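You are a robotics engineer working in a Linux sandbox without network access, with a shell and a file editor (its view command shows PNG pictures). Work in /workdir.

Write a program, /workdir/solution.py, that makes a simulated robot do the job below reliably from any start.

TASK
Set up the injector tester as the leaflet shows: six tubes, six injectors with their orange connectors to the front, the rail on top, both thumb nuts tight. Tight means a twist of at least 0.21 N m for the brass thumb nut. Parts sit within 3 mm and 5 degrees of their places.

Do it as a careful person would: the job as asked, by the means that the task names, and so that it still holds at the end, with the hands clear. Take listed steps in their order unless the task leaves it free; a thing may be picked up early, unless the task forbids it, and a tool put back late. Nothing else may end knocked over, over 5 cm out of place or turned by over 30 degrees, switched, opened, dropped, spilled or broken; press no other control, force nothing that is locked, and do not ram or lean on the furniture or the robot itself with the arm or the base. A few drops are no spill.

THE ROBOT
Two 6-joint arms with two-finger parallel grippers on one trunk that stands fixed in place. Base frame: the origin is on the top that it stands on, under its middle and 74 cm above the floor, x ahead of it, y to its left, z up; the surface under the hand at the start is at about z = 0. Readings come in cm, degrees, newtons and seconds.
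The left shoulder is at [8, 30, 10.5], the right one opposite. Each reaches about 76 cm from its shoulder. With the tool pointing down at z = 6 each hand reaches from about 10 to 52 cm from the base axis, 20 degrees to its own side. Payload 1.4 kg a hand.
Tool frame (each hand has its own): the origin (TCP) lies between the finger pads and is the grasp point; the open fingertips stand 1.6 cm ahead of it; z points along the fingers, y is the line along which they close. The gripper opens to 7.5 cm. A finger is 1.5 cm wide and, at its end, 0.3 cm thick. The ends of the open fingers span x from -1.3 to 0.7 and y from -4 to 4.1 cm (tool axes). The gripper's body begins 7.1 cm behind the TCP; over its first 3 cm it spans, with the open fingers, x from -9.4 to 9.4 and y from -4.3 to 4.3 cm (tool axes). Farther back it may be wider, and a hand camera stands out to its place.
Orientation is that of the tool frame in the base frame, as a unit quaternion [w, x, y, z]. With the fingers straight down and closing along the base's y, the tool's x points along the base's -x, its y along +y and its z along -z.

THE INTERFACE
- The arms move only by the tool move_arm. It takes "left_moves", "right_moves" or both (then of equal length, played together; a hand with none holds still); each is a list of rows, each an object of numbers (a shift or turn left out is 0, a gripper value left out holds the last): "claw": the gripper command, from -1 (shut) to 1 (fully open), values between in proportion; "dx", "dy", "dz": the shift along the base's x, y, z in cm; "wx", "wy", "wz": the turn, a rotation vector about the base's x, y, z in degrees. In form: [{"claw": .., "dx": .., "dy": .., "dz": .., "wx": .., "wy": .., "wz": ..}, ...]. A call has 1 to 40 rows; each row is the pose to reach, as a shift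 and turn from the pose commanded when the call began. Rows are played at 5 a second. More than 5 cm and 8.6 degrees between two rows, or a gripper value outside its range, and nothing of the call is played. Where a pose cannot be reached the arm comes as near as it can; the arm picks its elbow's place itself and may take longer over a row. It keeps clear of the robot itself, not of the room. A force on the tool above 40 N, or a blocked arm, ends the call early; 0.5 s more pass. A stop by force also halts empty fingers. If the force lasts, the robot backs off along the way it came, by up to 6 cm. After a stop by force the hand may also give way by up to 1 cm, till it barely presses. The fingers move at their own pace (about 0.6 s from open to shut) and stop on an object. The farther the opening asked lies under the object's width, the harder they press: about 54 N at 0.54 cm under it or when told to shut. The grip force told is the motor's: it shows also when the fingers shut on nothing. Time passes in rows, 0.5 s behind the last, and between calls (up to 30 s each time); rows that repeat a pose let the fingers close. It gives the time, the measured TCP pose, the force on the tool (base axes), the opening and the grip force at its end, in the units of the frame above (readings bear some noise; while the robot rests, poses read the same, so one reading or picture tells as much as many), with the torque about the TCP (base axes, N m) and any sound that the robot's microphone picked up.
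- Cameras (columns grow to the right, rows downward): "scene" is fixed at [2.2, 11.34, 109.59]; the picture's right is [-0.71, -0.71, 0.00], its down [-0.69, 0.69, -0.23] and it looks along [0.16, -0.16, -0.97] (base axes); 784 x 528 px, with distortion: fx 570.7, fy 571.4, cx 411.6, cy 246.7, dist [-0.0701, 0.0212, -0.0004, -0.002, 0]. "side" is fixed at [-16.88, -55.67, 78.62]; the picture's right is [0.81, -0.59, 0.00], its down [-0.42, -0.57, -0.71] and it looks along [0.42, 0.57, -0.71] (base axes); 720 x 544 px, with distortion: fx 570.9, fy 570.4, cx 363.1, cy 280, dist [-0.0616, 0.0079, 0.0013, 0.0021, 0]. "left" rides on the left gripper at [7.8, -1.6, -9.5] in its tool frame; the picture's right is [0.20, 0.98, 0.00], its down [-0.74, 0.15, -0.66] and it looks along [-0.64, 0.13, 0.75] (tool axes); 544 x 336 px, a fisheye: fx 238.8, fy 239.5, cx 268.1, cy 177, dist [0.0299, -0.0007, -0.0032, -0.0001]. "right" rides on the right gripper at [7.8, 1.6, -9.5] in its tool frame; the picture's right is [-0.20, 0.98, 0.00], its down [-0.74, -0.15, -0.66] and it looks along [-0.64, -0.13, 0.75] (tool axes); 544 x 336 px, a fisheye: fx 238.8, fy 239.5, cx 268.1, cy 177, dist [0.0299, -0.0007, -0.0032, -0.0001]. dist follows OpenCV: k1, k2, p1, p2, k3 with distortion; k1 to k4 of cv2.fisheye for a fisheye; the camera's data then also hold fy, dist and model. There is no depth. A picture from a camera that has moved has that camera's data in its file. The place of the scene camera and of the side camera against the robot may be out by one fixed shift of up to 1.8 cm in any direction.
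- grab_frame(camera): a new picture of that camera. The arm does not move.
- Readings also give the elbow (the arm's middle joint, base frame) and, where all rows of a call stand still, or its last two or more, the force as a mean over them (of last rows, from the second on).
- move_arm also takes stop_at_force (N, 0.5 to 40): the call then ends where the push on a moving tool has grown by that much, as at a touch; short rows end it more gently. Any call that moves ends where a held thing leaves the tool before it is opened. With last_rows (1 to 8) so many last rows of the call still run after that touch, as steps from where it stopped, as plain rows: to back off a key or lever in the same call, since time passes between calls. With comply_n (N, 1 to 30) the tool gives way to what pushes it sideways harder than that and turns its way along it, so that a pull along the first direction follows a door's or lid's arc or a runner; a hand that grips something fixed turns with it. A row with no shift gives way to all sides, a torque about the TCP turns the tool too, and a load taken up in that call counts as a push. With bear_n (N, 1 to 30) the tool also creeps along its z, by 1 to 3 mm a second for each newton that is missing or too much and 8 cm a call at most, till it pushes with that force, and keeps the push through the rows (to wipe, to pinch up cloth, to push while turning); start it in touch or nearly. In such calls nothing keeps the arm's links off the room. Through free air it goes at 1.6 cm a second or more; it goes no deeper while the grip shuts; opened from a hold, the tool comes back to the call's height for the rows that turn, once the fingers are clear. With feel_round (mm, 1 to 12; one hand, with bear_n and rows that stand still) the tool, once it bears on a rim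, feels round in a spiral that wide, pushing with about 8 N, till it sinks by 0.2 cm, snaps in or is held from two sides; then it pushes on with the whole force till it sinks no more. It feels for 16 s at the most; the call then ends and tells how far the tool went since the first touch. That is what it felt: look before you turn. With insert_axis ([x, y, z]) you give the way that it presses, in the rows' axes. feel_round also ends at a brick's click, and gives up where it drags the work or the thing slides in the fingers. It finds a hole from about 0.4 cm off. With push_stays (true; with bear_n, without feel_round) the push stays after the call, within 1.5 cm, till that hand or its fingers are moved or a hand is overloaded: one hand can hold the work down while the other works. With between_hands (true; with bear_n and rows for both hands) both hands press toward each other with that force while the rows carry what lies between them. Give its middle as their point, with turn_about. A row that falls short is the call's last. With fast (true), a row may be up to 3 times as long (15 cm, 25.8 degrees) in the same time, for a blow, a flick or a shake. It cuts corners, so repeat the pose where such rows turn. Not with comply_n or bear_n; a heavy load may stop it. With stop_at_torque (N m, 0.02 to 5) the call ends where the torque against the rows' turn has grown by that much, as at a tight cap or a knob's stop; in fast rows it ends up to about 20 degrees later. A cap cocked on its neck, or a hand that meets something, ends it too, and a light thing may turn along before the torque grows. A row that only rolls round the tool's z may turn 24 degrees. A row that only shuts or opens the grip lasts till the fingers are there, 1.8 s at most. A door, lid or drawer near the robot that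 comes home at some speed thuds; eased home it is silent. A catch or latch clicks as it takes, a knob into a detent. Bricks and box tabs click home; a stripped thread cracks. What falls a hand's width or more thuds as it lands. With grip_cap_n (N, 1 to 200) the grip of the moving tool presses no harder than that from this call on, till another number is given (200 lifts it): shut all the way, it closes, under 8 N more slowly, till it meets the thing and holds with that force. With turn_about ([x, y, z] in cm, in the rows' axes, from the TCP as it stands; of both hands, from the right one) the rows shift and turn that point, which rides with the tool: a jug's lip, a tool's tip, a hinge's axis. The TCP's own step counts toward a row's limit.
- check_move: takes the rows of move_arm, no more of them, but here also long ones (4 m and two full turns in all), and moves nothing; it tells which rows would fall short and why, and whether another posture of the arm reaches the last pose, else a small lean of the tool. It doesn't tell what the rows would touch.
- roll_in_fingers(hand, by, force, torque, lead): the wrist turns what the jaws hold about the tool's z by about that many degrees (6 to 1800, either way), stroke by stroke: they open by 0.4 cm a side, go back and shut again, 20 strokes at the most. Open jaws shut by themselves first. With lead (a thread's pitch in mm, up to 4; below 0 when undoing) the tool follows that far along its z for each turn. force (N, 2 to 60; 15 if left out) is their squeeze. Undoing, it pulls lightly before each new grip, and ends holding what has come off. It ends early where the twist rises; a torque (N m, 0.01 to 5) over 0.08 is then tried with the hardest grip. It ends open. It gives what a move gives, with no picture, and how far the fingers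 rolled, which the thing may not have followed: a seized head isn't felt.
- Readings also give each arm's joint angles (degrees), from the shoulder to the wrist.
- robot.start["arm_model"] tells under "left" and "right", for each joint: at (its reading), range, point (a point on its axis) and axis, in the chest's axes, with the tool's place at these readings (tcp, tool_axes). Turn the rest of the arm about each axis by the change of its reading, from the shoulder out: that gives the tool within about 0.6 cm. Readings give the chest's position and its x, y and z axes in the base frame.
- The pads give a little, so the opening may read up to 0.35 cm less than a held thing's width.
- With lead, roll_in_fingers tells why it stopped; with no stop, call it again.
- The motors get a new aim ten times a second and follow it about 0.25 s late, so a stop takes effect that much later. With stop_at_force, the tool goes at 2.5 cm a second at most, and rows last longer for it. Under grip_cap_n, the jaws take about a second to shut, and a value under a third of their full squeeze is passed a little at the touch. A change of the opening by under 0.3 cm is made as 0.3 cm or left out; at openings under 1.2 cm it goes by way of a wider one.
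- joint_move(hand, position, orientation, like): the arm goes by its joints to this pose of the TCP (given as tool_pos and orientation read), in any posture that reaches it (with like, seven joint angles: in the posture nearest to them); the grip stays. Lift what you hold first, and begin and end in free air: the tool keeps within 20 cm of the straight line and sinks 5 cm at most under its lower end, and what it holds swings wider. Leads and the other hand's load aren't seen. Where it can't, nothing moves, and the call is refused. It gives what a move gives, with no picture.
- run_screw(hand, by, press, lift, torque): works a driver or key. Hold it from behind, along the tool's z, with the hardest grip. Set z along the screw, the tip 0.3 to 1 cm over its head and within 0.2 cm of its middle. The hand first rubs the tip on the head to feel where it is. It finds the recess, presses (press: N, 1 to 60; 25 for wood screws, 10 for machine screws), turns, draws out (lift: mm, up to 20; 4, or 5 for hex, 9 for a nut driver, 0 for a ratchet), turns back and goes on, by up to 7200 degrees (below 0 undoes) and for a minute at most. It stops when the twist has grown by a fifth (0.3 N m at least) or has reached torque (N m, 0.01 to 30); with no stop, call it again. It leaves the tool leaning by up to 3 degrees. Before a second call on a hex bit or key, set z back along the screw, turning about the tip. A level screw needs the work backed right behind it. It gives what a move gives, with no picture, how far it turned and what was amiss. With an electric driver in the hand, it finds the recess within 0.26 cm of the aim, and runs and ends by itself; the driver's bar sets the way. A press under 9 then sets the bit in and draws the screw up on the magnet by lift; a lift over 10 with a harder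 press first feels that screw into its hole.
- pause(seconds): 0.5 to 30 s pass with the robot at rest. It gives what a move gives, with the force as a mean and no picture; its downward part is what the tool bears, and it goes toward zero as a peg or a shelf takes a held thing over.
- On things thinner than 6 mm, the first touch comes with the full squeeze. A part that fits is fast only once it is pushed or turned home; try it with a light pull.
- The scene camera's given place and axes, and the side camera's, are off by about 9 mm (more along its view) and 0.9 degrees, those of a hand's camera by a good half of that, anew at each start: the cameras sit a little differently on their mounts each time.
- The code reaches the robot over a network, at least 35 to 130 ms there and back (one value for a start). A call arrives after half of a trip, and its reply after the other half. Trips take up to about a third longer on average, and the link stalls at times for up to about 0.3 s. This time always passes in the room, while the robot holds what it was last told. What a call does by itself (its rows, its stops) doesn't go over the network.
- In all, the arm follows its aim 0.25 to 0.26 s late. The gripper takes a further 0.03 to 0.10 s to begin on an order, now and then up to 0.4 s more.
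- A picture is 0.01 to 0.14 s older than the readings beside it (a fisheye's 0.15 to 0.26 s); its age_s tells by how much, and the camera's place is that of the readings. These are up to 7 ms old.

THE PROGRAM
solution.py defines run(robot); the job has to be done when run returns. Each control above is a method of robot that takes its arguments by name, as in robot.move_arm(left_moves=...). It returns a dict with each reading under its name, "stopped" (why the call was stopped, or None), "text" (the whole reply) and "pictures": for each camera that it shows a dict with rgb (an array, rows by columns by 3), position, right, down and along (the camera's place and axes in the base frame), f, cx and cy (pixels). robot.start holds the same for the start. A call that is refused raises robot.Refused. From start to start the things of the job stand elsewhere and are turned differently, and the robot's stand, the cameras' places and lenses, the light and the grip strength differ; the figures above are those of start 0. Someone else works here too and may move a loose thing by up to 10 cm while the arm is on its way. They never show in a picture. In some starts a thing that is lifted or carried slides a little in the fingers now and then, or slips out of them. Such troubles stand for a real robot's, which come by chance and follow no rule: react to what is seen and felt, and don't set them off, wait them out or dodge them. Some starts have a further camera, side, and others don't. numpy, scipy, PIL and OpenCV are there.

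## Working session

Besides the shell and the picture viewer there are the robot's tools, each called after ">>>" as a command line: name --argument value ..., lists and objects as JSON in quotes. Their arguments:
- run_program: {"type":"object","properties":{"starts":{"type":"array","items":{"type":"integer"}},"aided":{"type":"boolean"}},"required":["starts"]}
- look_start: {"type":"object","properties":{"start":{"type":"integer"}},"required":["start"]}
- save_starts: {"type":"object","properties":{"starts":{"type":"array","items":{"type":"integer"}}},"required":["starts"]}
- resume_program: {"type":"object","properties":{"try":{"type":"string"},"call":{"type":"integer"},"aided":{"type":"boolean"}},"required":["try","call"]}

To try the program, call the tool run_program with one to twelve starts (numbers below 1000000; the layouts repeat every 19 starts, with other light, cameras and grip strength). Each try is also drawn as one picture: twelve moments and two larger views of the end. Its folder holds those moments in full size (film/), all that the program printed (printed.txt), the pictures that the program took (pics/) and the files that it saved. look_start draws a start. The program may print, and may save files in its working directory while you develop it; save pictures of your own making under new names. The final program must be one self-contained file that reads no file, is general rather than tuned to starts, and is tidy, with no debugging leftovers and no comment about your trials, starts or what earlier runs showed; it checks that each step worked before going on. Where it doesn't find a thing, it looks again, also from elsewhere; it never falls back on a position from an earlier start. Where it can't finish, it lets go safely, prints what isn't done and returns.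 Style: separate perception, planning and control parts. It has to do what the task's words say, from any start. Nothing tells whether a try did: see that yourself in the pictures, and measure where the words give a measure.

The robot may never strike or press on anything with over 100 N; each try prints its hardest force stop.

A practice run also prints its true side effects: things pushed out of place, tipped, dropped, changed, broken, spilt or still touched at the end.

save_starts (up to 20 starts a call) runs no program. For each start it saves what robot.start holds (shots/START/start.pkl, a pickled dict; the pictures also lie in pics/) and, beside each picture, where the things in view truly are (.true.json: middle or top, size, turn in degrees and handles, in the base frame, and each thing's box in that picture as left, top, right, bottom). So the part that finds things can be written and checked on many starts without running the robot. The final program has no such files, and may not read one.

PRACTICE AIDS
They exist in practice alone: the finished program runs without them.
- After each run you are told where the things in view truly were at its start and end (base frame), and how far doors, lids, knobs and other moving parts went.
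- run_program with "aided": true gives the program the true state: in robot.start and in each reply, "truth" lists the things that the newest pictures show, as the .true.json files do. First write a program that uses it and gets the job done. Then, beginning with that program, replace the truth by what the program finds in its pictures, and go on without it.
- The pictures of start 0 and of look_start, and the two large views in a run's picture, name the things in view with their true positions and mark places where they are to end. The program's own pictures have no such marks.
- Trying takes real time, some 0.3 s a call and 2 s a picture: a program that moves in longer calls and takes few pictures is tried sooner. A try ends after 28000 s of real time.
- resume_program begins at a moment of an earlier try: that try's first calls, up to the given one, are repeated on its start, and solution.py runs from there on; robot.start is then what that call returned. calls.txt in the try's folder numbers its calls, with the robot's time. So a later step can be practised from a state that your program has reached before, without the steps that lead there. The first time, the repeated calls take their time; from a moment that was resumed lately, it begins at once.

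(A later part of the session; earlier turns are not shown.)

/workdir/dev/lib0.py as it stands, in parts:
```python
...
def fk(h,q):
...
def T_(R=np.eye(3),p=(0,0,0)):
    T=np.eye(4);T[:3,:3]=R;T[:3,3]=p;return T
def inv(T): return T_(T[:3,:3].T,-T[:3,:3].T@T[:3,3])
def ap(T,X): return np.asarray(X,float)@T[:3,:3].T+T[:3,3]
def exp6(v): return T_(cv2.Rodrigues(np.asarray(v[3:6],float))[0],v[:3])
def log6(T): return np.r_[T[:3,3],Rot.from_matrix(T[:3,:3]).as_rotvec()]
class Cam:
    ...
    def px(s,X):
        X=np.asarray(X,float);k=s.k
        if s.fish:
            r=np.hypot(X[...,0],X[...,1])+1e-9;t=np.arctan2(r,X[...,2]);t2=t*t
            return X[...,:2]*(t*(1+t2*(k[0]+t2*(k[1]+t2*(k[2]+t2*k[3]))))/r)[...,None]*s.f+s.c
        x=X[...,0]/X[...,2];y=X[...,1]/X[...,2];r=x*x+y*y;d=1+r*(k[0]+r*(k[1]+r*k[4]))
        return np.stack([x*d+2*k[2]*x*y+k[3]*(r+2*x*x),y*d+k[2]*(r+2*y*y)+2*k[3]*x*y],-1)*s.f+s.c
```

View /workdir/v/a.png

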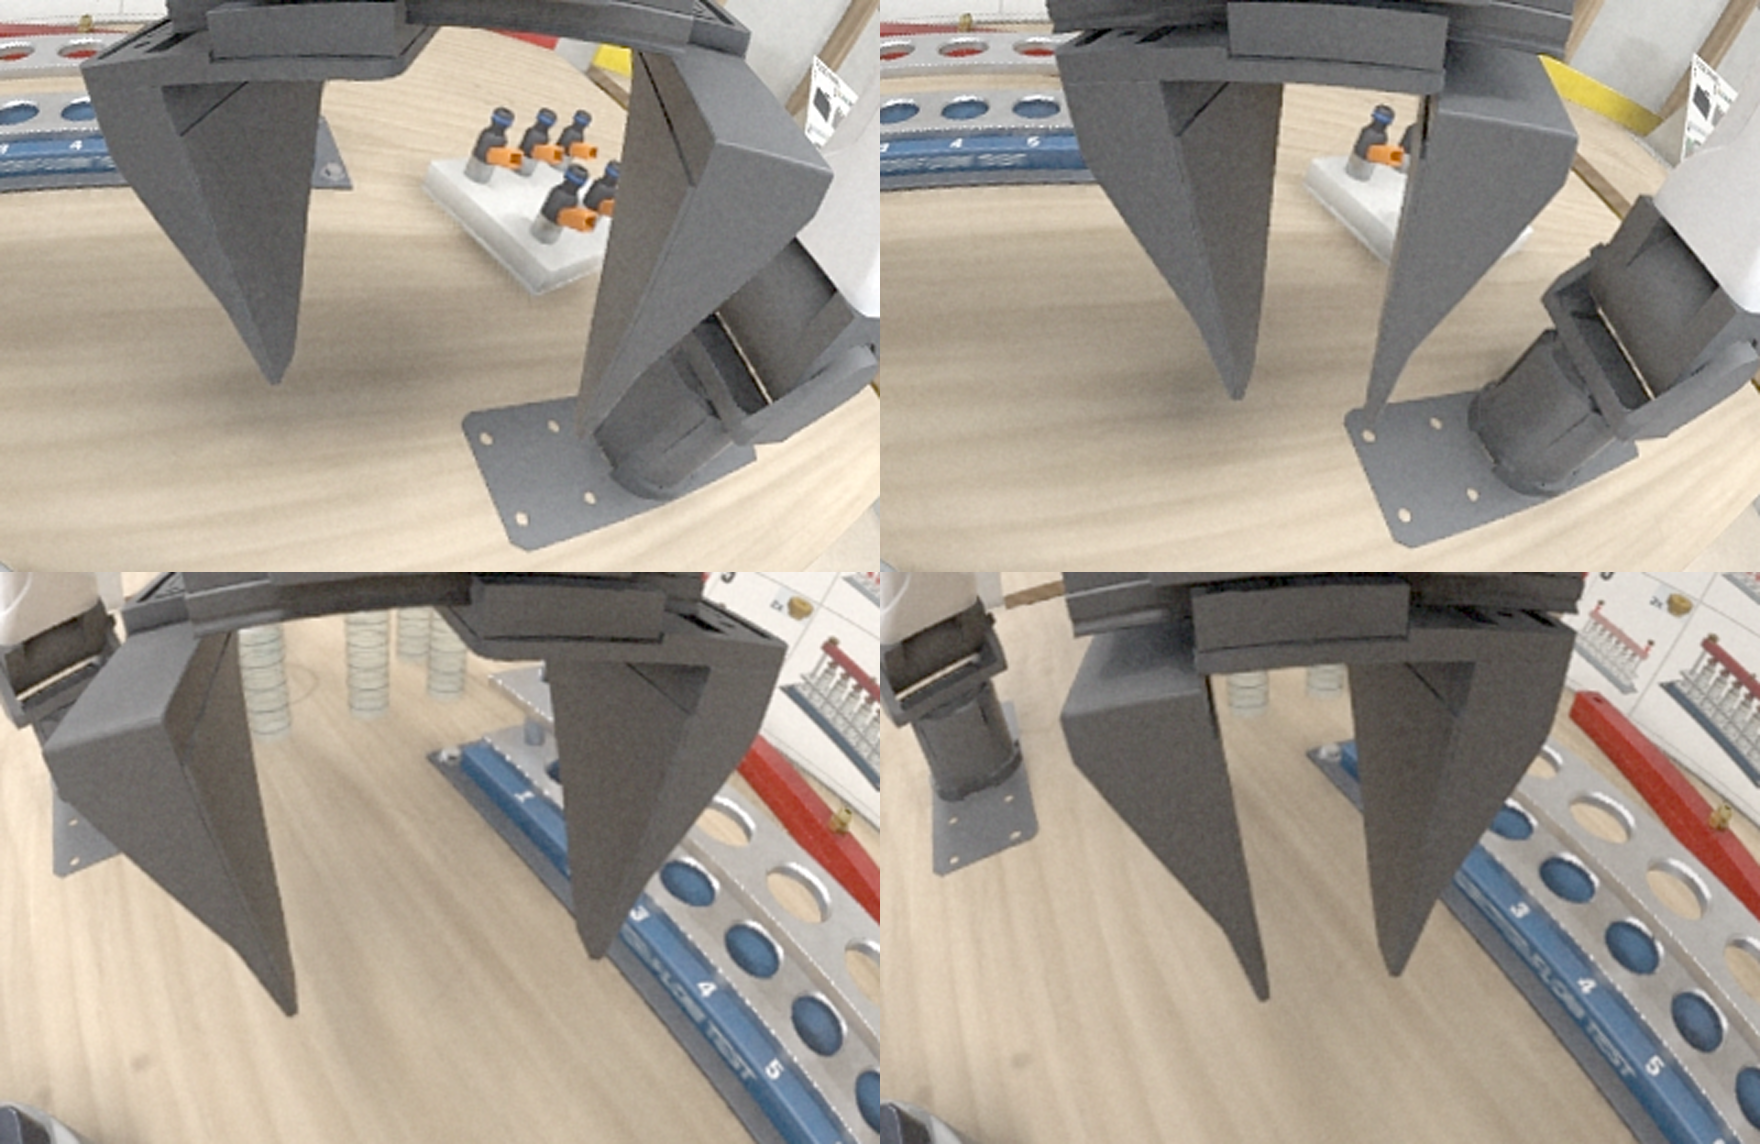

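```bash
cd /workdir; cat > dev/ba1.py <<'E'
from lib0 import *
import pickle
from scipy.optimize import least_squares
LOG=pickle.load(open(f'runs/003_start38/log.pkl','rb'))
G=[l for l in LOG if l['kind']=='grab' and l['tag']=='fing']
O={0:[(83,66),(112,160),(226,322),(270,383),(280,382),(292,352),(323,82),(400,74),(632,52),(582,392),(578,433),(587,434),(640,370),(812,220),(832,176),(748,57),(163,88),(715,141),(693,185),(181,135)],
3:[(175,57),(200,160),(316,340),(353,399),(363,398),(373,366),(402,86),(560,93),(541,95),(494,375),(487,420),(496,421),(531,354),(685,185),(697,135),(658,56),(284,83),(556,108),(541,157),(299,135)],
6:[(784,73),(758,168),(648,328),(603,387),(591,386),(576,355),(547,89),(472,84),(236,60),(292,400),(297,443),(288,444),(232,377),(60,225),(43,178),(122,58),(710,95),(163,148),(180,192),(692,141)],
9:[(695,58),(672,162),(560,345),(520,404),(510,403),(498,370),(467,88),(318,100),(330,102),(385,385),(389,427),(379,428),(345,362),(193,190),(181,143),(218,62),(582,87),(322,120),(336,165),(568,135)]}
N='A0 A1 A2 A3 A4 A5 A6 A7 B0 B1 B2 B3 B4 B5 B6 B7 Ai Bi Bj Aj'.split()
M={}
for s in range(4):
  d=pickle.load(open(f'shots/{s}/start.pkl','rb'))
  for h in('left','right'):
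    q=np.array(d[h+'_joint angles'])[[0,1,3,4,5,6]]
    o=d[h+'_orientation'];T=T_(Rot.from_quat(o[1:]+o[:1]).as_matrix(),d[h+'_tool_pos'])
    M[h]=inv(T)@Cam(d['pictures'][h]).T; print(h,np.round(M[h][:3].ravel(),3).tolist(),d['pictures'][h]['cx'],d['pictures'][h]['dist'])
def res(x):
    V=x[12:].reshape(-1,3);r=[x[:12]/np.tile([.4,.4,.4,.006,.006,.006],2)]
    for k,o in O.items():
        g=G[k];h=g['cam'];c=Cam(g['r']['pictures'][h]);w=g['last'][h+'_gripper_width']
        X=V+[0,w/2,0];X=X*np.array([[1,1 if n[0]=='A' else -1,1] for n in N])*[1,1 if h=='left' else -1,1]
        uv=np.array([543,335])-((np.array(o)+.5)/2.2-.5+[80,0])
        v=x[:6] if h=='left' else x[6:12]
        T=M[h]@exp6(np.r_[0,0,0,v[3:]]);T[:3,3]+=v[:3]
        r.append((c.px(ap(inv(T),X))-uv).ravel())
    r.append([(V[4,1]-V[10,1])*30,(V[4,2]-1.6)*10,(V[10,2]-1.6)*10])
    return np.concatenate(r)
s=least_squares(res,np.r_[np.zeros(12),np.tile([0,0,-3.],len(N))],loss='soft_l1')
print(np.round(s.x[:12],3),np.std(s.fun))
for n,v in zip(N,s.x[12:].reshape(-1,3)):print(n,np.round(v,2))
E
python3 dev/ba1.py
```

```text
left [0.202, -0.738, -0.644, 7.735, 0.979, 0.154, 0.131, -1.617, 0.002, -0.657, 0.754, -9.503] 268.1 [ 0.0299 -0.0007 -0.0032 -0.0001]
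right [-0.202, -0.739, -0.643, 7.626, 0.979, -0.151, -0.135, 1.657, 0.002, -0.657, 0.754, -9.464] 268.1 [ 0.0299 -0.0007 -0.0032 -0.0001]
left [0.204, -0.739, -0.642, 7.82, 0.979, 0.153, 0.135, -1.595, -0.001, -0.656, 0.755, -9.513] 268.1 [ 0.0299 -0.0007 -0.0032 -0.0001]
right [-0.202, -0.74, -0.642, 7.931, 0.979, -0.152, -0.132, 1.53, 0.0, -0.655, 0.755, -9.496] 268.1 [ 0.0299 -0.0007 -0.0032 -0.0001]
left [0.201, -0.738, -0.644, 7.797, 0.98, 0.151, 0.132, -1.642, -0.0, -0.658, 0.753, -9.507] 268.1 [ 0.0299 -0.0007 -0.0032 -0.0001]
right [-0.202, -0.737, -0.644, 7.634, 0.979, -0.153, -0.133, 1.517, -0.0, -0.658, 0.753, -9.463] 268.1 [ 0.0299 -0.0007 -0.0032 -0.0001]
left [0.2, -0.74, -0.642, 7.791, 0.98, 0.15, 0.133, -1.64, -0.002, -0.656, 0.755, -9.516] 268.1 [ 0.0299 -0.0007 -0.0032 -0.0001]
right [-0.203, -0.739, -0.642, 7.727, 0.979, -0.152, -0.135, 1.491, 0.002, -0.656, 0.754, -9.48] 268.1 [ 0.0299 -0.0007 -0.0032 -0.0001]
[-0.027 -0.066  0.355  0.008  0.007  0.002  0.027  0.41   0.307 -0.005
  0.007  0.005] 2.40232209806959
A0 [ 0.4   2.66 -6.86]
A1 [ 0.58  2.6  -4.87]
A2 [ 1.1   0.73 -0.93]
A3 [1.04 0.16 1.19]
A4 [0.7  0.07 1.58]
A5 [-0.21  0.01  1.37]
A6 [-5.27  0.27 -4.01]
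A7 [ 0.55 -3.53 -6.42]
B0 [-5.2   0.22 -5.21]
B1 [-0.04  0.01  0.92]
B2 [0.75 0.07 1.59]
B3 [0.78 0.29 1.54]
B4 [ 0.97  0.76 -1.34]
B5 [ 0.9   2.53 -5.45]
B6 [ 0.88  2.49 -6.26]
B7 [-4.59  2.82 -6.  ]
Ai [ 1.15  0.24 -6.55]
Bi [ 0.94  0.49 -6.28]
Bj [ 1.06  0.38 -5.59]
Aj [ 1.14  0.15 -5.69]
```

```bash
cd /workdir; cat > dev/z1.py <<'E'
from lib0 import *
import pickle
for s in (0,19,38):
  LOG=pickle.load(open(f'runs/003_start{s}/log.pkl','rb'))
  for h in('left','right'):
    G=[l for l in LOG if l['kind']=='grab' and l['cam']==h]
    A=[];B=[]
    for g in G:
        r=g['last'];o=r[h+'_orientation'];T=T_(Rot.from_quat(o[1:]+o[:1]).as_matrix(),r[h+'_tool_pos'])
        A.append((inv(T)@Cam(g['r']['pictures'][h]).T)[:3,3])
        p,R=fk(h,np.array(r[h+'_joint angles'])[[0,1,3,4,5,6]]);B.append(log6(inv(T_(R,p))@T))
    A=np.array(A);print(s,h,A[:-6].mean(0).round(3),A[:-6].std(0).round(3),A[-6:].mean(0).round(3),A[-6:].std(0).round(3),np.std(B,0).round(4))
E
python3 dev/z1.py
```

```text
0 left [ 7.76  -1.641 -9.481] [0.028 0.027 0.018] [ 7.733 -1.622 -9.509] [0.019 0.009 0.003] [0.0224 0.0203 0.0172 0.001  0.001  0.001 ]
0 right [ 7.704  1.572 -9.406] [0.046 0.056 0.023] [ 7.721  1.489 -9.462] [0.013 0.006 0.012] [0.0178 0.0227 0.0234 0.0012 0.0012 0.001 ]
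19 left [ 7.802 -1.618 -9.519] [0.021 0.025 0.019] [ 7.825 -1.609 -9.5  ] [0.003 0.018 0.018] [0.0238 0.0214 0.0232 0.0011 0.001  0.001 ]
19 right [ 7.901  1.581 -9.534] [0.034 0.067 0.022] [ 7.909  1.643 -9.467] [0.014 0.007 0.008] [0.0221 0.0216 0.0175 0.001  0.0012 0.0011]
38 left [ 7.781 -1.651 -9.494] [0.028 0.022 0.02 ] [ 7.761 -1.664 -9.512] [0.007 0.005 0.001] [0.0205 0.0218 0.0247 0.0011 0.0011 0.001 ]
38 right [ 7.721  1.483 -9.436] [0.075 0.045 0.029] [ 7.773  1.421 -9.467] [0.013 0.02  0.011] [0.0226 0.0199 0.0206 0.001  0.0013 0.001 ]
```

```bash
cd /workdir; cat > dev/z1.py <<'E'
from lib0 import *
import pickle
for s in (0,19,38):
  LOG=pickle.load(open(f'runs/003_start{s}/log.pkl','rb'))
  for h in('left','right'):
    G=[l for l in LOG if l['kind']=='grab' and l['cam']==h]
    A=[];B=[];W=[]
    for g in G:
        r=g['last'];o=r[h+'_orientation'];T=T_(Rot.from_quat(o[1:]+o[:1]).as_matrix(),r[h+'_tool_pos'])
        C=Cam(g['r']['pictures'][h]).T
        A.append(np.c_[T[:3,:3],np.eye(3)]);B.append(C[:3,3]-T[:3,3]);W.append(T[:3,:3].T@C[:3,:3])
    x=np.linalg.lstsq(np.vstack(A),np.concatenate(B),rcond=None)[0];W=Rot.from_matrix(W)
    print(s,h,x.round(3),(np.vstack(A)@x-np.concatenate(B)).std().round(3),W.mean().as_rotvec().round(4),np.degrees((W*W.mean().inv()).as_rotvec().std(0)).round(3))
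E
python3 dev/z1.py
```

```text
0 left [ 7.776e+00 -1.615e+00 -9.510e+00  1.900e-02 -4.200e-02 -2.000e-03] 0.021 [-0.5988 -0.4895  1.3035] [0.049 0.059 0.066]
0 right [ 7.804  1.624 -9.488  0.148  0.041 -0.027] 0.018 [-0.5133 -0.6332  1.6894] [0.051 0.066 0.054]
19 left [ 7.791 -1.612 -9.488 -0.025  0.014  0.02 ] 0.021 [-0.5988 -0.4881  1.3021] [0.079 0.063 0.073]
19 right [ 7.784  1.614 -9.508 -0.077 -0.114 -0.032] 0.022 [-0.5139 -0.6308  1.6896] [0.069 0.061 0.059]
38 left [ 7.777e+00 -1.617e+00 -9.506e+00 -1.200e-02 -4.200e-02  6.000e-03] 0.019 [-0.5999 -0.4876  1.3051] [0.044 0.059 0.043]
38 right [ 7.784  1.612 -9.508  0.173 -0.052 -0.036] 0.018 [-0.5161 -0.6336  1.6905] [0.059 0.056 0.049]
```

```bash
cd /workdir; mkdir -p dev/src; cat > dev/src/00_head.py <<'E'
"""Sets up the injector tester: six tubes, six injectors, the rail and two thumb nuts.

The file has four parts:
  geometry    rigid poses, the arms' kinematics and the shapes of the things
  perception  finding things in pictures, and calibrating the arms against the stand
  planning    choice of arm, grasp and free paths
  control     moving the arms, and the steps of the job with their checks

Lengths are in cm, forces in N, and angles in radians unless a name says otherwise.
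A pose is a 4 x 4 matrix; a twist is a shift and a rotation vector in a pose's own axes.
"""
import itertools

import cv2
import numpy as np
from scipy.optimize import least_squares
from scipy.spatial.transform import Rotation

DEG = np.pi / 180
HANDS = ("left", "right")
SIDE = {"left": 1, "right": -1}
UP = np.array([0.0, 0.0, 1.0])


# ======================================================================================
# Geometry: poses
# ======================================================================================

def rot_x(a):
    c, s = np.cos(a), np.sin(a)
    return np.array([[1, 0, 0], [0, c, -s], [0, s, c]])


def rot_y(a):
    c, s = np.cos(a), np.sin(a)
    return np.array([[c, 0, s], [0, 1, 0], [-s, 0, c]])


def rot_z(a):
    c, s = np.cos(a), np.sin(a)
    return np.array([[c, -s, 0], [s, c, 0], [0, 0, 1]])


def make_pose(position=(0, 0, 0), rotation=None):
    pose = np.eye(4)
    pose[:3, 3] = position
    if rotation is not None:
        pose[:3, :3] = rotation
    return pose


def inverse(pose):
    back = pose[:3, :3].T
    return make_pose(-back @ pose[:3, 3], back)


def transform(pose, points):
    return np.asarray(points, float) @ pose[:3, :3].T + pose[:3, 3]


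def shifted(pose, shift):
    return make_pose(pose[:3, 3] + shift, pose[:3, :3])


def from_twist(twist):
    return make_pose(twist[:3], cv2.Rodrigues(np.array(twist[3:], float))[0])


def twist_between(start, end):
    step = inverse(start) @ end
    return np.r_[step[:3, 3], Rotation.from_matrix(step[:3, :3]).as_rotvec()]


def unit(vectors):
    return vectors / (np.linalg.norm(vectors, axis=-1, keepdims=True) + 1e-12)


def wrap(angle):
    return (angle + np.pi) % (2 * np.pi) - np.pi


def yaw_of(pose):
    return np.arctan2(pose[1, 0] - pose[0, 1], pose[0, 0] + pose[1, 1])


def tilt_of(pose):
    return np.arccos(np.clip(pose[2, 2], -1, 1))


def spread(shift, turn_deg):
    """Covariance of a twist from standard deviations (one for all axes, or one for each)."""
    return np.diag(np.r_[np.ones(3) * shift, np.ones(3) * turn_deg * DEG] ** 2 + 1e-10)


E
cat > dev/src/10_kin.py <<'E'
# ======================================================================================
# Geometry: kinematics
# ======================================================================================

JOINT_RANGE = DEG * np.array([[-148, 173], [-88, 118], [2, 175], [-88, 88], [2, 178], [-118, 118]])
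SHOULDER_OUT = 2.0
UPPER_ARM = 26.4
FOREARM = np.array([24.5, 0.0, 6.0])
WRIST_DROP = 7.4
WRIST_TO_TCP = np.array([4.4, 0.0, 16.63])
TOOL_DOWN = np.diag([-1.0, 1.0, -1.0])


def arm_base(hand):
    return np.array([6.0, 30.0 * SIDE[hand], 10.5])


def arm_chain(hand, joints):
    """Points on the six joint axes, the axes, and the tool's pose."""
    side = SIDE[hand]
    turn = rot_z(-side * joints[0])
    across = turn[:, 1]
    shoulder = arm_base(hand) + SHOULDER_OUT * turn[:, 0]
    turn = turn @ rot_y(joints[1])
    elbow = shoulder + UPPER_ARM * turn[:, 2]
    turn = turn @ rot_y(joints[2] - np.pi / 2)
    knuckle = elbow + turn @ FOREARM
    turn = turn @ rot_y(joints[3] - np.pi / 2)
    wrist = knuckle - WRIST_DROP * turn[:, 2]
    swing = side * turn[:, 0]
    turn = turn @ rot_x(side * (joints[4] - np.pi / 2)) @ rot_z(side * joints[5])
    points = np.array([arm_base(hand), shoulder, elbow, knuckle, wrist, wrist])
    axes = np.array([-side * UP, across, across, across, swing, side * turn[:, 2]])
    turn = turn @ TOOL_DOWN
    return points, axes, make_pose(wrist + turn @ WRIST_TO_TCP, turn)


def solve_joints(hand, tool):
    """Joint angles of the ideal arm for a tool pose, or None if it is out of reach."""
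    side = SIDE[hand]
    wrist = transform(tool, -WRIST_TO_TCP) - arm_base(hand)
    heading = np.arctan2(wrist[1], wrist[0])
    m = rot_z(-heading) @ tool[:3, :3] @ TOOL_DOWN
    swing = np.arcsin(np.clip(-m[1, 2], -1, 1))
    pitch = np.arctan2(m[0, 2], m[2, 2])
    roll = np.arctan2(m[1, 0], m[1, 1])
    out = np.hypot(wrist[0], wrist[1]) - SHOULDER_OUT + WRIST_DROP * np.sin(pitch)
    up = wrist[2] + WRIST_DROP * np.cos(pitch)
    span, fore = np.hypot(out, up), np.hypot(FOREARM[0], FOREARM[2])
    if not 5 < span < UPPER_ARM + fore:
        return None
    lift = np.arctan2(out, up) - np.arccos((UPPER_ARM**2 + span**2 - fore**2) / (2 * UPPER_ARM * span))
    bend = (np.arccos((span**2 - UPPER_ARM**2 - fore**2) / (2 * UPPER_ARM * fore))
            + np.arctan2(FOREARM[2], FOREARM[0]))
    return np.array([-side * heading, lift, bend, pitch - lift - bend + np.pi,
                     np.pi / 2 + side * swing, side * roll])


def camera_mount(hand):
    """Design pose of a hand's camera in its tool frame."""
    side = SIDE[hand]
    along = unit(np.array([-0.643, 0.133 * side, 0.7545]))
    right = unit(np.array([0.202 * side, 0.979, 0.0]))
    down = unit(np.cross(along, right))
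    return make_pose([7.785, -1.614 * side, -9.505], np.c_[np.cross(down, along), down, along])


E
cat > dev/src/20_solid.py <<'E'
# ======================================================================================
# Geometry: shapes
# ======================================================================================

class Solid:
    """A convex solid lofted between two polygons. With a paint, its outline can be sought."""

    def __init__(self, lower, upper, paint=None, step=0.3):
        lower, upper = np.array(lower, float), np.array(upper, float)
        self.corners = np.vstack([lower, upper])
        self.centre = self.corners.mean(0)
        self.radius = np.linalg.norm(self.corners - self.centre, axis=1).max()
        self.paint = paint
        n = len(lower)
        lower_next, upper_next = np.roll(lower, -1, 0), np.roll(upper, -1, 0)
        normals = unit(np.vstack([np.cross(upper_next - lower, upper - lower_next),
                                  np.cross(lower, lower_next).sum(0),
                                  np.cross(upper, upper_next).sum(0)]))
        middles = np.vstack([(lower + upper + lower_next + upper_next) / 4, lower.mean(0), upper.mean(0)])
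        self.normals = normals * np.sign(np.sum(normals * (middles - self.centre), 1))[:, None]
        self.offsets = np.sum(self.normals * middles, 1)
        points, tangents, faces = [], [], []
        for i in range(n):
            for a, b, other in ((lower[i], lower_next[i], n), (upper[i], upper_next[i], n + 1),
                                (lower[i], upper[i], (i - 1) % n)):
                count = max(1, round(np.linalg.norm(b - a) / step))
                points += [a + (b - a) * (k + 0.5) / count for k in range(count)]
                tangents += [unit(b - a)] * count
                faces += [(i, other)] * count
        self.points, self.tangents, self.faces = np.array(points), np.array(tangents), np.array(faces)

    def outline(self, eye):
        """Points of the silhouette seen from eye, its directions, and directions that lead outside."""
        facing = (self.normals @ eye > self.offsets)[self.faces]
        rim = facing[:, 0] != facing[:, 1]
        return self.points[rim], self.tangents[rim], unit(self.points[rim] - self.centre)

    def hides(self, eye, points, margin):
        """Which points the solid, grown by margin, hides from eye."""
        rays = points - eye
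        along = np.clip(rays @ (self.centre - eye) / np.sum(rays * rays, 1), 0, 1)
        hidden = np.linalg.norm(eye + along[:, None] * rays - self.centre, axis=1) < self.radius + margin
        if hidden.any():
            room = self.offsets + margin - self.normals @ eye
            rate = rays[hidden] @ self.normals.T + 1e-12
            cut = room / rate
            hidden[hidden] = np.where(rate < 0, cut, 0).max(1) < np.where(rate > 0, cut, 1).min(1, initial=1)
        return hidden

    def distance(self, points):
        """About how far points lie outside the solid."""
        return (points @ self.normals.T - self.offsets).max(1)


class Ring:
    """The rim of a hole in a face that looks along +z; paint is what shows inside it."""

    def __init__(self, centre, radius, paint, count=24):
        angles = np.arange(count) * 2 * np.pi / count
        self.outward = np.c_[np.cos(angles), np.sin(angles), np.zeros(count)]
        self.points = centre + radius * self.outward
        self.paint = paint

    def outline(self, eye):
        seen = unit(eye - self.points)[:, 2] > 0.2
        return self.points[seen], np.cross(UP, self.outward[seen]), self.outward[seen]


def rectangle(x0, x1, y0, y1, z):
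    return np.array([[x0, y0, z], [x1, y0, z], [x1, y1, z], [x0, y1, z]], float)


def block(half_x, half_y, z0, z1, paint=None, step=0.5):
    return Solid(rectangle(-half_x, half_x, -half_y, half_y, z0),
                 rectangle(-half_x, half_x, -half_y, half_y, z1), paint, step)


def drum(radius, z0, z1, paint=None, y=0.0, top_radius=None, sides=24, step=0.25):
    angles = np.arange(sides) * 2 * np.pi / sides
    circle = 1.004 * np.c_[np.cos(angles), np.sin(angles), np.zeros(sides)]
    return Solid(radius * circle + [0, y, z0], (top_radius or radius) * circle + [0, y, z1], paint, step)


class Body:
    """A shape (a list of solids and rings) at a pose, with the covariance of that pose."""

    def __init__(self, shape, pose, cov=None):
        self.shape, self.pose, self.cov = shape, pose, cov

    @property
    def position(self):
        return self.pose[:3, 3]

    @property
    def solids(self):
        return [piece for piece in self.shape if isinstance(piece, Solid)]

    def distance(self, points):
        local = transform(inverse(self.pose), points)
        return np.min([solid.distance(local) for solid in self.solids], axis=0)


E
cat > dev/src/30_picture.py <<'E'
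# ======================================================================================
# Perception: pictures
# ======================================================================================

WOOD = np.array([0.72, 0.61, 0.47], np.float32)


def ramp(value, zero, one):
    return np.clip((value - zero) / (one - zero), 0, 1)


def likeness(colours, paint):
    """How much colours (balanced on the bench's wood) look like a paint, from 0 to 1."""
    r, g, b = colours[..., 0], colours[..., 1], colours[..., 2]
    light = (r + g + b) / 3
    warm = (r - b) / (r + b + 0.04)
    ruddy = (r - g) / (r + g + 0.04)
    if paint == "black":
        return ramp(light, 0.45, 0.27) * ramp(warm, 0.42, 0.25)
    if paint == "slate":
        return ramp(warm, 0.16, 0.05)
    if paint == "blue":
        return ramp(warm, -0.07, -0.2)
    if paint == "steel":
        return ramp(np.abs(warm - 0.03), 0.15, 0.08) * ramp(light, 0.22, 0.35)
    if paint == "white":
        return ramp(np.abs(warm - 0.02), 0.16, 0.08) * ramp(light, 0.35, 0.55)
    if paint == "red":
        return ramp(ruddy, 0.2, 0.42)
    if paint == "orange":
        return ramp(ruddy, 0.13, 0.22) * ramp(ruddy, 0.58, 0.46) * ramp(warm, 0.3, 0.48)
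    if paint == "brass":
        return ramp((g - b) / (g + b + 0.04), 0.2, 0.38) * ramp(ruddy, 0.36, 0.26)
    raise ValueError(paint)


class Picture:
    """One camera picture with its lens model."""

    def __init__(self, data):
        axes = np.array([data["right"], data["down"], data["along"]], float).T
        self.pose = make_pose(data["position"], Rotation.from_matrix(axes).as_matrix())
        self.focal = np.array([data["f"], data.get("fy", data["f"])], float)
        self.middle = np.array([data["cx"], data["cy"]], float)
        self.dist = np.array(data.get("dist", np.zeros(5)), float)
        self.fisheye = data.get("model") == "fisheye"
        self.raw = cv2.GaussianBlur(np.asarray(data["rgb"], np.float32) / 255, (0, 0), 0.6)
        self.colours = self.raw

    def project(self, points):
        """Pixels of points that are given in the camera's frame."""
        k = self.dist
        if self.fisheye:
            r = np.hypot(points[..., 0], points[..., 1]) + 1e-9
            t = np.arctan2(r, points[..., 2])
            s = np.minimum(t * t, 2.0)
            flat = points[..., :2] * (t * (1 + s * (k[0] + s * (k[1] + s * (k[2] + s * k[3])))) / r)[..., None]
        else:
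            depth = np.maximum(points[..., 2], 1e-3)
            x, y = points[..., 0] / depth, points[..., 1] / depth
            s = x * x + y * y
            scale = 1 + s * (k[0] + s * (k[1] + s * k[4]))
            flat = np.stack([x * scale + 2 * k[2] * x * y + k[3] * (s + 2 * x * x),
                             y * scale + k[2] * (s + 2 * y * y) + 2 * k[3] * x * y], -1)
        return flat * self.focal + self.middle

    def pixels(self, points):
        """Pixels of points that are given in the base frame."""
        return self.project(transform(inverse(self.pose), points))

    def shows(self, pixels, border=4):
        rows, columns = self.raw.shape[:2]
        inside = np.all((pixels > border) & (pixels < np.array([columns, rows]) - 1 - border), -1)
        if self.fisheye:
            inside &= np.linalg.norm(pixels - [columns / 2, rows / 2], axis=-1) < columns / 2 - 6 - border
        return inside

    def sample(self, pixels, image=None):
        """Colours at a two-dimensional array of pixels."""
        pixels = pixels.astype(np.float32)
        return cv2.remap(self.colours if image is None else image, pixels[..., 0], pixels[..., 1],
                         cv2.INTER_LINEAR, borderMode=cv2.BORDER_REPLICATE)

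    def balance(self, middle_y, fallback=None):
        """Scale the colours so that the bench has the colour WOOD. Returns the gains."""
        x, y = np.meshgrid(np.arange(8, 58, 1.0), middle_y + np.arange(-48, 48, 1.0))
        pixels = self.pixels(np.stack([x, y, 0 * x], -1))
        seen = self.sample(pixels, self.raw)[self.shows(pixels)]
        r, g, b = seen.T
        wood = seen[(r > 1.15 * b) & (r < 2.1 * b) & (r < 1.4 * g) & (g > 1.08 * b) & (g > 0.27)]
        gains = WOOD / np.median(wood, 0) if len(wood) > 150 else fallback
        if gains is not None:
            self.colours = self.raw * np.float32(gains)
        return gains


E
cat > dev/src/40_fit.py <<'E'
# ======================================================================================
# Perception: fitting shapes to their outlines in a picture
# ======================================================================================

class Outline:
    """The visible outline of some bodies in a picture, and how it moves with a frame that carries them."""

    def __init__(self, picture, bodies, screens, frame):
        eye = picture.pose[:3, 3]
        chunks, paints, owners = [np.zeros((0, 9))], [], []
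        for index, body in enumerate(bodies):
            local_eye = transform(inverse(body.pose), eye)
            for piece in body.shape:
                if piece.paint is None:
                    continue
                points, tangents, outward = piece.outline(local_eye)
                keep = np.ones(len(points), bool)
                for solid in body.solids:
                    if solid is not piece:
                        keep &= ~solid.hides(local_eye, points + 0.06 * unit(local_eye - points), -0.01)
                turn = body.pose[:3, :3].T
                chunks.append(np.c_[transform(body.pose, points), tangents @ turn, outward @ turn][keep])
                paints += [piece.paint] * keep.sum()
                owners += [index] * keep.sum()
        table, paints, owners = np.vstack(chunks), np.array(paints, str), np.array(owners, int)
        keep = picture.shows(picture.pixels(table[:, :3]))
        for index, body in enumerate(list(bodies) + list(screens)):
            back = inverse(body.pose)
            tested = np.flatnonzero(keep & (owners != index))
            local_eye, local = transform(back, eye), transform(back, table[tested, :3])
            local += 0.3 * unit(local_eye - local)
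            for solid in body.solids:
                keep[tested[solid.hides(local_eye, local, 0.1)]] = False
        points, tangents, outward = table[keep, :3], table[keep, 3:6], table[keep, 6:]
        self.picture, self.paints, self.owners, self.points = picture, paints[keep], owners[keep], points
        self.pixels = picture.pixels(points)
        slopes = np.stack([picture.pixels(points + 1e-3 * axis) - self.pixels for axis in np.eye(3)], -1) / 1e-3
        normals = unit(np.einsum("nij,nj->ni", slopes, tangents))[:, ::-1] * [1, -1]
        self.normals = normals * np.sign(np.einsum("ni,nij,nj->n", normals, slopes, outward))[:, None]
        slopes = slopes @ frame[:3, :3]
        levers = transform(inverse(frame), points)
        self.motion = np.concatenate([slopes, np.cross(levers[:, None, :], slopes)], -1)

    def __len__(self):
        return len(self.pixels)

    def _contrast(self, inner, outer):
        """How well colours just inside and outside the outline (a row for each point) suit its paints."""
        score = ramp(np.linalg.norm(inner - outer, axis=-1), 0.02, 0.2)
        for paint in set(self.paints):
            rows = self.paints == paint
            if paint == "any":
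                score[rows] *= 0.5
            elif paint == "shade":
                score[rows] = ramp(inner[rows].sum(-1) / (outer[rows].sum(-1) + 0.02), 0.95, 0.6)
            else:
                score[rows] = np.sqrt(score[rows]) * np.maximum(
                    likeness(inner[rows], paint) - likeness(outer[rows], paint), 0)
        return score

    def scores(self, twists, depth):
        """Mean contrast of the outline when the frame moves by each of the twists."""
        pixels = self.pixels[:, None] + (self.motion @ twists.T).transpose(0, 2, 1)
        across = depth * self.normals[:, None]
        return self._contrast(self.picture.sample(pixels - across), self.picture.sample(pixels + across)).mean(0)

    def edges(self, reach):
        """For each point: how many pixels outward the edge lies, and how clear it is."""
        steps = np.arange(-reach - 2.5, reach + 2.6, 0.5)
        lines = self.pixels[:, None] + steps[:, None] * self.normals[:, None]
        along = self.normals[:, None, ::-1] * [1, -1]
        colours = sum(self.picture.sample(lines + k * along) for k in (-1, 0, 1)) / 3
        slope = np.linalg.norm(colours[:, 5:-3] - colours[:, 3:-5], axis=-1)
        before, peak, after = slope[:, :-2], slope[:, 1:-1], slope[:, 2:]
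        clear = self._contrast(colours[:, 1:-9], colours[:, 9:-1]) * ((peak >= before) & (peak > after))
        steps = steps[5:-5]
        best = np.arange(len(self)), np.argmax(clear * np.sqrt(peak) * np.exp(-(steps / reach) ** 2), 1)
        fine = 0.25 * (after[best] - before[best]) / (2 * peak[best] - before[best] - after[best] + 1e-9)
        return steps[best[1]] + np.clip(fine, -0.5, 0.5), clear[best]

    def search(self, cov, rounds=4, count=700):
        """The twist within cov that lays the outline best on the picture."""
        random = np.random.default_rng(0)
        mean, root, precision = np.zeros(6), 1.3 * np.linalg.cholesky(cov), np.linalg.inv(cov)
        for _ in range(rounds):
            twists = mean + random.normal(size=(count, 6)) @ root.T
            twists[0] = mean
            blur = np.median(np.linalg.norm(self.motion @ root, axis=(1, 2)))
            scores = self.scores(twists, np.clip(0.3 * blur, 2, 5))
            scores *= np.exp(-0.01 * np.sum(twists @ precision * twists, 1))
            best = twists[np.argsort(-scores)[:count // 25]]
            mean = best[0]
            root = np.linalg.cholesky(np.cov(best.T) + 0.03 * root @ root.T)
        return mean


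class Match:
    """The result of a fit: the frame's pose, what the picture told about it, and the share of outline found."""

    def __init__(self, pose, information, quality, count):
        self.pose, self.information, self.quality, self.count = pose, information, quality, count


EDGE_NOISE = 1.5


def fit_outline(picture, bodies, screens, frame, cov, search=True):
    """Move a frame, and the bodies with it, within cov until their outlines lie on the picture's edges."""
    precision = np.linalg.inv(cov)
    twist = np.zeros(6)

    def outline_at(twist):
        moved = frame @ from_twist(twist)
        carry = moved @ inverse(frame)
        return Outline(picture, [Body(b.shape, carry @ b.pose) for b in bodies], screens, moved)

    outline = outline_at(twist)
    if search and len(outline) >= 8:
        twist = outline.search(cov)
    for reach in (5, 3, 2):
        outline = outline_at(twist)
        if len(outline) < 8:
            return Match(frame, np.zeros((6, 6)), 0.0, len(outline))
        offsets, clear = outline.edges(reach)
        rates = np.einsum("ni,nij->nj", outline.normals, outline.motion)
        step = np.zeros(6)
        for width in reach * np.array([0.8, 0.5, 0.35, 0.35]):
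            weights = clear / (1 + ((offsets - rates @ step) / width) ** 2) / EDGE_NOISE**2
            information = rates.T * weights @ rates
            step = np.linalg.solve(information + precision, rates.T @ (weights * offsets) - precision @ twist)
        twist = twist_between(np.eye(4), from_twist(twist) @ from_twist(step))
    quality = np.mean((np.abs(offsets - rates @ step) < 1.2) & (clear > 0.15))
    return Match(frame @ from_twist(twist), information, quality, len(outline))


E
cat > dev/mk.sh <<'E'
#!/bin/bash
cd /workdir; cat dev/src/*.py > dev/S.py
E
chmod +x dev/mk.sh; dev/mk.sh
cat > dev/util.py <<'E'
from S import *
import pickle,json,glob,time
np.set_printoptions(suppress=True,linewidth=170,precision=3)
def joints(r,h): return np.array(r[h+'_joint angles'])[[0,1,3,4,5,6]]*DEG
def toolpose(r,h):
    o=r[h+'_orientation']; return make_pose(r[h+'_tool_pos'],Rotation.from_quat(o[1:]+o[:1]).as_matrix())
def draw(pic,outs,sc=3,edges=True,gamma=1.0):
    a=(255*np.clip(pic.raw,0,1)**gamma).astype(np.uint8)[:,:,::-1]
    a=cv2.resize(a,None,fx=sc,fy=sc,interpolation=cv2.INTER_CUBIC)
    for o in outs:
        if not len(o): continue
        off,cl=o.edges(2)
        for p,f,c in zip(o.pixels,off,cl):
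            good=abs(f)<1.2 and c>0.15
            cv2.circle(a,tuple(int(v) for v in ((p+.5)*sc-.5)*16),16 if sc>1.5 else 8,(0,255,0) if good else (255,0,255),-1,cv2.LINE_AA,4)
    return a[::-1,::-1].copy() if pic.fisheye else a
def mont(ims,cols,out):
    H=max(i.shape[0] for i in ims);W=max(i.shape[1] for i in ims)
    ims=[cv2.copyMakeBorder(i,0,H-i.shape[0],0,W-i.shape[1],0) for i in ims]
    while len(ims)%cols: ims.append(ims[0]*0)
    cv2.imwrite(out,np.vstack([np.hstack(ims[i:i+cols]) for i in range(0,len(ims),cols)]))
E
cat > dev/fing.py <<'E'
from util import *
# silhouette polylines of the fingers, refined over all pictures
V0=dict(A0=[.5,2.6,-6.8],A1=[.7,2.6,-5.1],A2=[1.0,.75,-1.1],A3=[.8,.27,1.55],A4=[.72,.05,1.6],A5=[-.1,0,1.2],A6=[-5.2,.25,-4.5],A7=[.55,-3.4,-6.4],A8=[.55,0,-6.45],
 B0=[-5.2,.22,-4.9],B1=[-.1,0,1.1],B2=[.72,.05,1.6],B3=[.8,.27,1.55],B4=[1,.75,-1.2],B5=[.9,2.53,-5.4],B6=[.88,2.5,-6.26],B7=[-4.6,2.8,-6])
E=[('A0','A1'),('A1','A2'),('A2','A3'),('A3','A4'),('A4','A5'),('A5','A6'),('A8','A7'),('B0','B1'),('B1','B2'),('B2','B3'),('B3','B4'),('B4','B5'),('B5','B6'),('B6','B7')]
names=list(V0);V=np.array(list(V0.values()),float)
W=[]
for a,b in E:
    L=np.linalg.norm(V[names.index(a)]-V[names.index(b)]);n=max(1,int(L/.25))
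    for t in (np.linspace(.12,.88,n) if n>1 else [.5,.5,.5]):
        w=np.zeros((2,len(names)));w[0,names.index(a)]=1-t;w[0,names.index(b)]=t;w[1]=w[0];w[1,names.index(a)]-=.01;w[1,names.index(b)]+=.01;W.append(w)
W=np.array(W);SG=np.array([[1,1 if n[0]=='A' else -1,1] for n in names])
sets=[]
for s in range(19):
    d=pickle.load(open(f'shots/{s}/start.pkl','rb'))
    for h in HANDS:
        p=Picture(d['pictures'][h]);p.balance(0);sets.append((h,[(p,7.5)],s))
for s in (0,19,38):
    LOG=pickle.load(open(f'runs/003_start{s}/log.pkl','rb'))
    for h in HANDS:
        G=[l for l in LOG if l['kind']=='grab' and l['cam']==h][-12:]
        ps=[(Picture(g['r']['pictures'][h]),g['last'][h+'_gripper_width']) for g in G]
        for p,w in ps:p.balance(0)
        sets.append((h,ps,s))
def proj(V,m,h,p,w,k=0):
    X=W[:,k]@((V+[0,w/2,0])*SG*[1,SIDE[h],1])
    return p.project(transform(inverse(camera_mount(h)@from_twist(m)),X))
def outl(V,m,h,p,w):
    o=Outline.__new__(Outline);o.picture=p;o.pixels=proj(V,m,h,p,w);t=unit(proj(V,m,h,p,w,1)-o.pixels)
    o.normals=t[:,::-1]*[-1,1]*SIDE[h];o.paints=np.array(['black']*len(t))
    o.motion=np.stack([(proj(V,m+1e-4*e,h,p,w)-o.pixels)/1e-4 for e in np.eye(6)],-1);return o
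cov=spread(.35,.4);M=np.zeros((len(sets),6))
for i,(h,ps,s) in enumerate(sets):
    for _ in range(2): M[i]+=outl(V,M[i],h,*ps[0]).search(cov if _==0 else cov/9)
inner=(W[:,0,names.index('B0')]>0)|(W[:,0,names.index('B1')]>0);innerA=W[:,0,names.index('A5')]>0
for reach in (6,5,4,3,3,2,2,2):
    n=V.size;H=np.zeros((n+M.size,)*2);g=np.zeros(len(H));Q=[];rs=[]
    for i,(h,ps,s) in enumerate(sets):
        idx=np.r_[:n,n+6*i:n+6*i+6]
        for p,w in ps:
            o=outl(V,M[i],h,p,w);off,cl=o.edges(reach)
            if w<4.2: cl[inner]=0
            if w<1.5: cl[innerA]=0
            JV=np.stack([(proj(V+1e-4*e.reshape(V.shape),M[i],h,p,w)-o.pixels)/1e-4 for e in np.eye(n)],-1)
            J=np.einsum('ni,nij->nj',o.normals,np.concatenate([JV,o.motion],-1));wt=cl/(1+(off/reach/.3)**2)*p.shows(o.pixels)*(4 if w<7 else 1)
            H[np.ix_(idx,idx)]+=J.T*wt@J;g[idx]+=J.T@(wt*off);rs+=list(off[cl>.5])
        Q.append(np.mean((abs(off)<1)&(cl>.15)))
        k=idx[n:];P=np.linalg.inv(cov);H[np.ix_(k,k)]+=P;g[k]-=P@M[i]
    H[:n,:n]+=np.eye(n)*1;g[:n]-=(V-np.array(list(V0.values()))).ravel()*1
    for a,b in (('A4','B2'),('A3','B3'),('A2','B4'),('A5','B1')):
        for c in range(3):
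            j=np.zeros(len(H));j[3*names.index(a)+c]=1;j[3*names.index(b)+c]=-1;wt=300 if c==1 else 10
            H+=wt*np.outer(j,j);g-=wt*j*(j[:n]@V.ravel())
    d=np.linalg.solve(H,g);V=V+d[:n].reshape(V.shape);M+=d[n:].reshape(M.shape)
    print(reach,np.median(np.abs(rs)),np.min(Q),np.mean(Q))
for k,v in zip(names,V):print(k,v)
print(M.mean(0)*[1,1,1,57,57,57],M.std(0)*[1,1,1,57,57,57]);print(np.round(Q,2));print(M[[0,1,-6,-5,-4,-3,-2,-1]]*[1,1,1,57,57,57])
mont([draw(sets[i][1][k][0],[outl(V,M[i],sets[i][0],*sets[i][1][k])],1.6,gamma=.7) for i,k in ((int(np.argmin(Q)),0),(5,0),(-1,-3),(-2,-1))],2,'v/a.png')
pickle.dump((V,M),open('dev/fing.pkl','wb'))
E
python3 dev/fing.py
```

```text
6 0.9936659098602831 0.029069767441860465 0.4230972515856237
5 0.17356520891189575 0.09883720930232558 0.797568710359408
4 0.16891715675592422 0.1511627906976744 0.8066860465116279
3 0.15961511433124542 0.1569767441860465 0.7988900634249471
3 0.14369246363639832 0.13953488372093023 0.7966437632135306
2 0.13497678935527802 0.12209302325581395 0.7909619450317126
2 0.11840933188796043 0.09883720930232558 0.7879228329809723
2 0.11113733053207397 0.11046511627906977 0.79188689217759
A0 [ 0.56   2.433 -6.809]
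A1 [ 0.662  2.327 -4.888]
A2 [ 0.827  0.637 -1.355]
A3 [0.787 0.341 0.539]
A4 [0.784 0.043 1.979]
A5 [-0.932 -0.018  0.984]
A6 [-5.569  0.287 -4.161]
A7 [ 0.754 -3.417 -6.409]
A8 [ 0.775 -0.012 -6.421]
B0 [-5.75   0.247 -4.424]
B1 [-1.476 -0.032  0.476]
B2 [ 0.828 -0.067  2.086]
B3 [0.686 0.389 0.624]
B4 [ 0.654  0.733 -1.2  ]
B5 [ 0.627  2.509 -5.387]
B6 [ 0.618  2.512 -6.163]
B7 [-4.596  2.468 -6.196]
[-0.049 -0.005  0.    -0.     0.133  0.038] [0.297 0.289 0.568 0.21  0.195 0.322]
[0.9  0.91 0.94 0.91 0.92 0.92 0.93 0.93 0.9  0.91 0.91 0.87 0.92 0.94 0.9  0.92 0.92 0.91 0.87 0.88 0.86 0.88 0.9  0.9  0.88 0.89 0.83 0.85 0.9  0.91 0.91 0.91 0.88
 0.91 0.9  0.92 0.87 0.82 0.15 0.13 0.11 0.12 0.12 0.11]
[[-0.174 -0.191  0.67   0.09  -0.152 -0.57 ]
 [-0.255  0.574 -0.855  0.125  0.119 -0.068]
 [-0.21  -0.196  0.676  0.056 -0.028 -0.637]
 [-0.281  0.576 -0.85   0.123  0.213 -0.136]
 [-0.303  0.441  0.265 -0.011  0.23  -0.187]
 [-0.252 -0.051  0.245  0.28   0.243 -0.361]
 [-0.163 -0.17   0.5    0.025  0.532 -0.256]
 [ 0.386 -0.133  0.435 -0.35  -0.14   0.568]]
```

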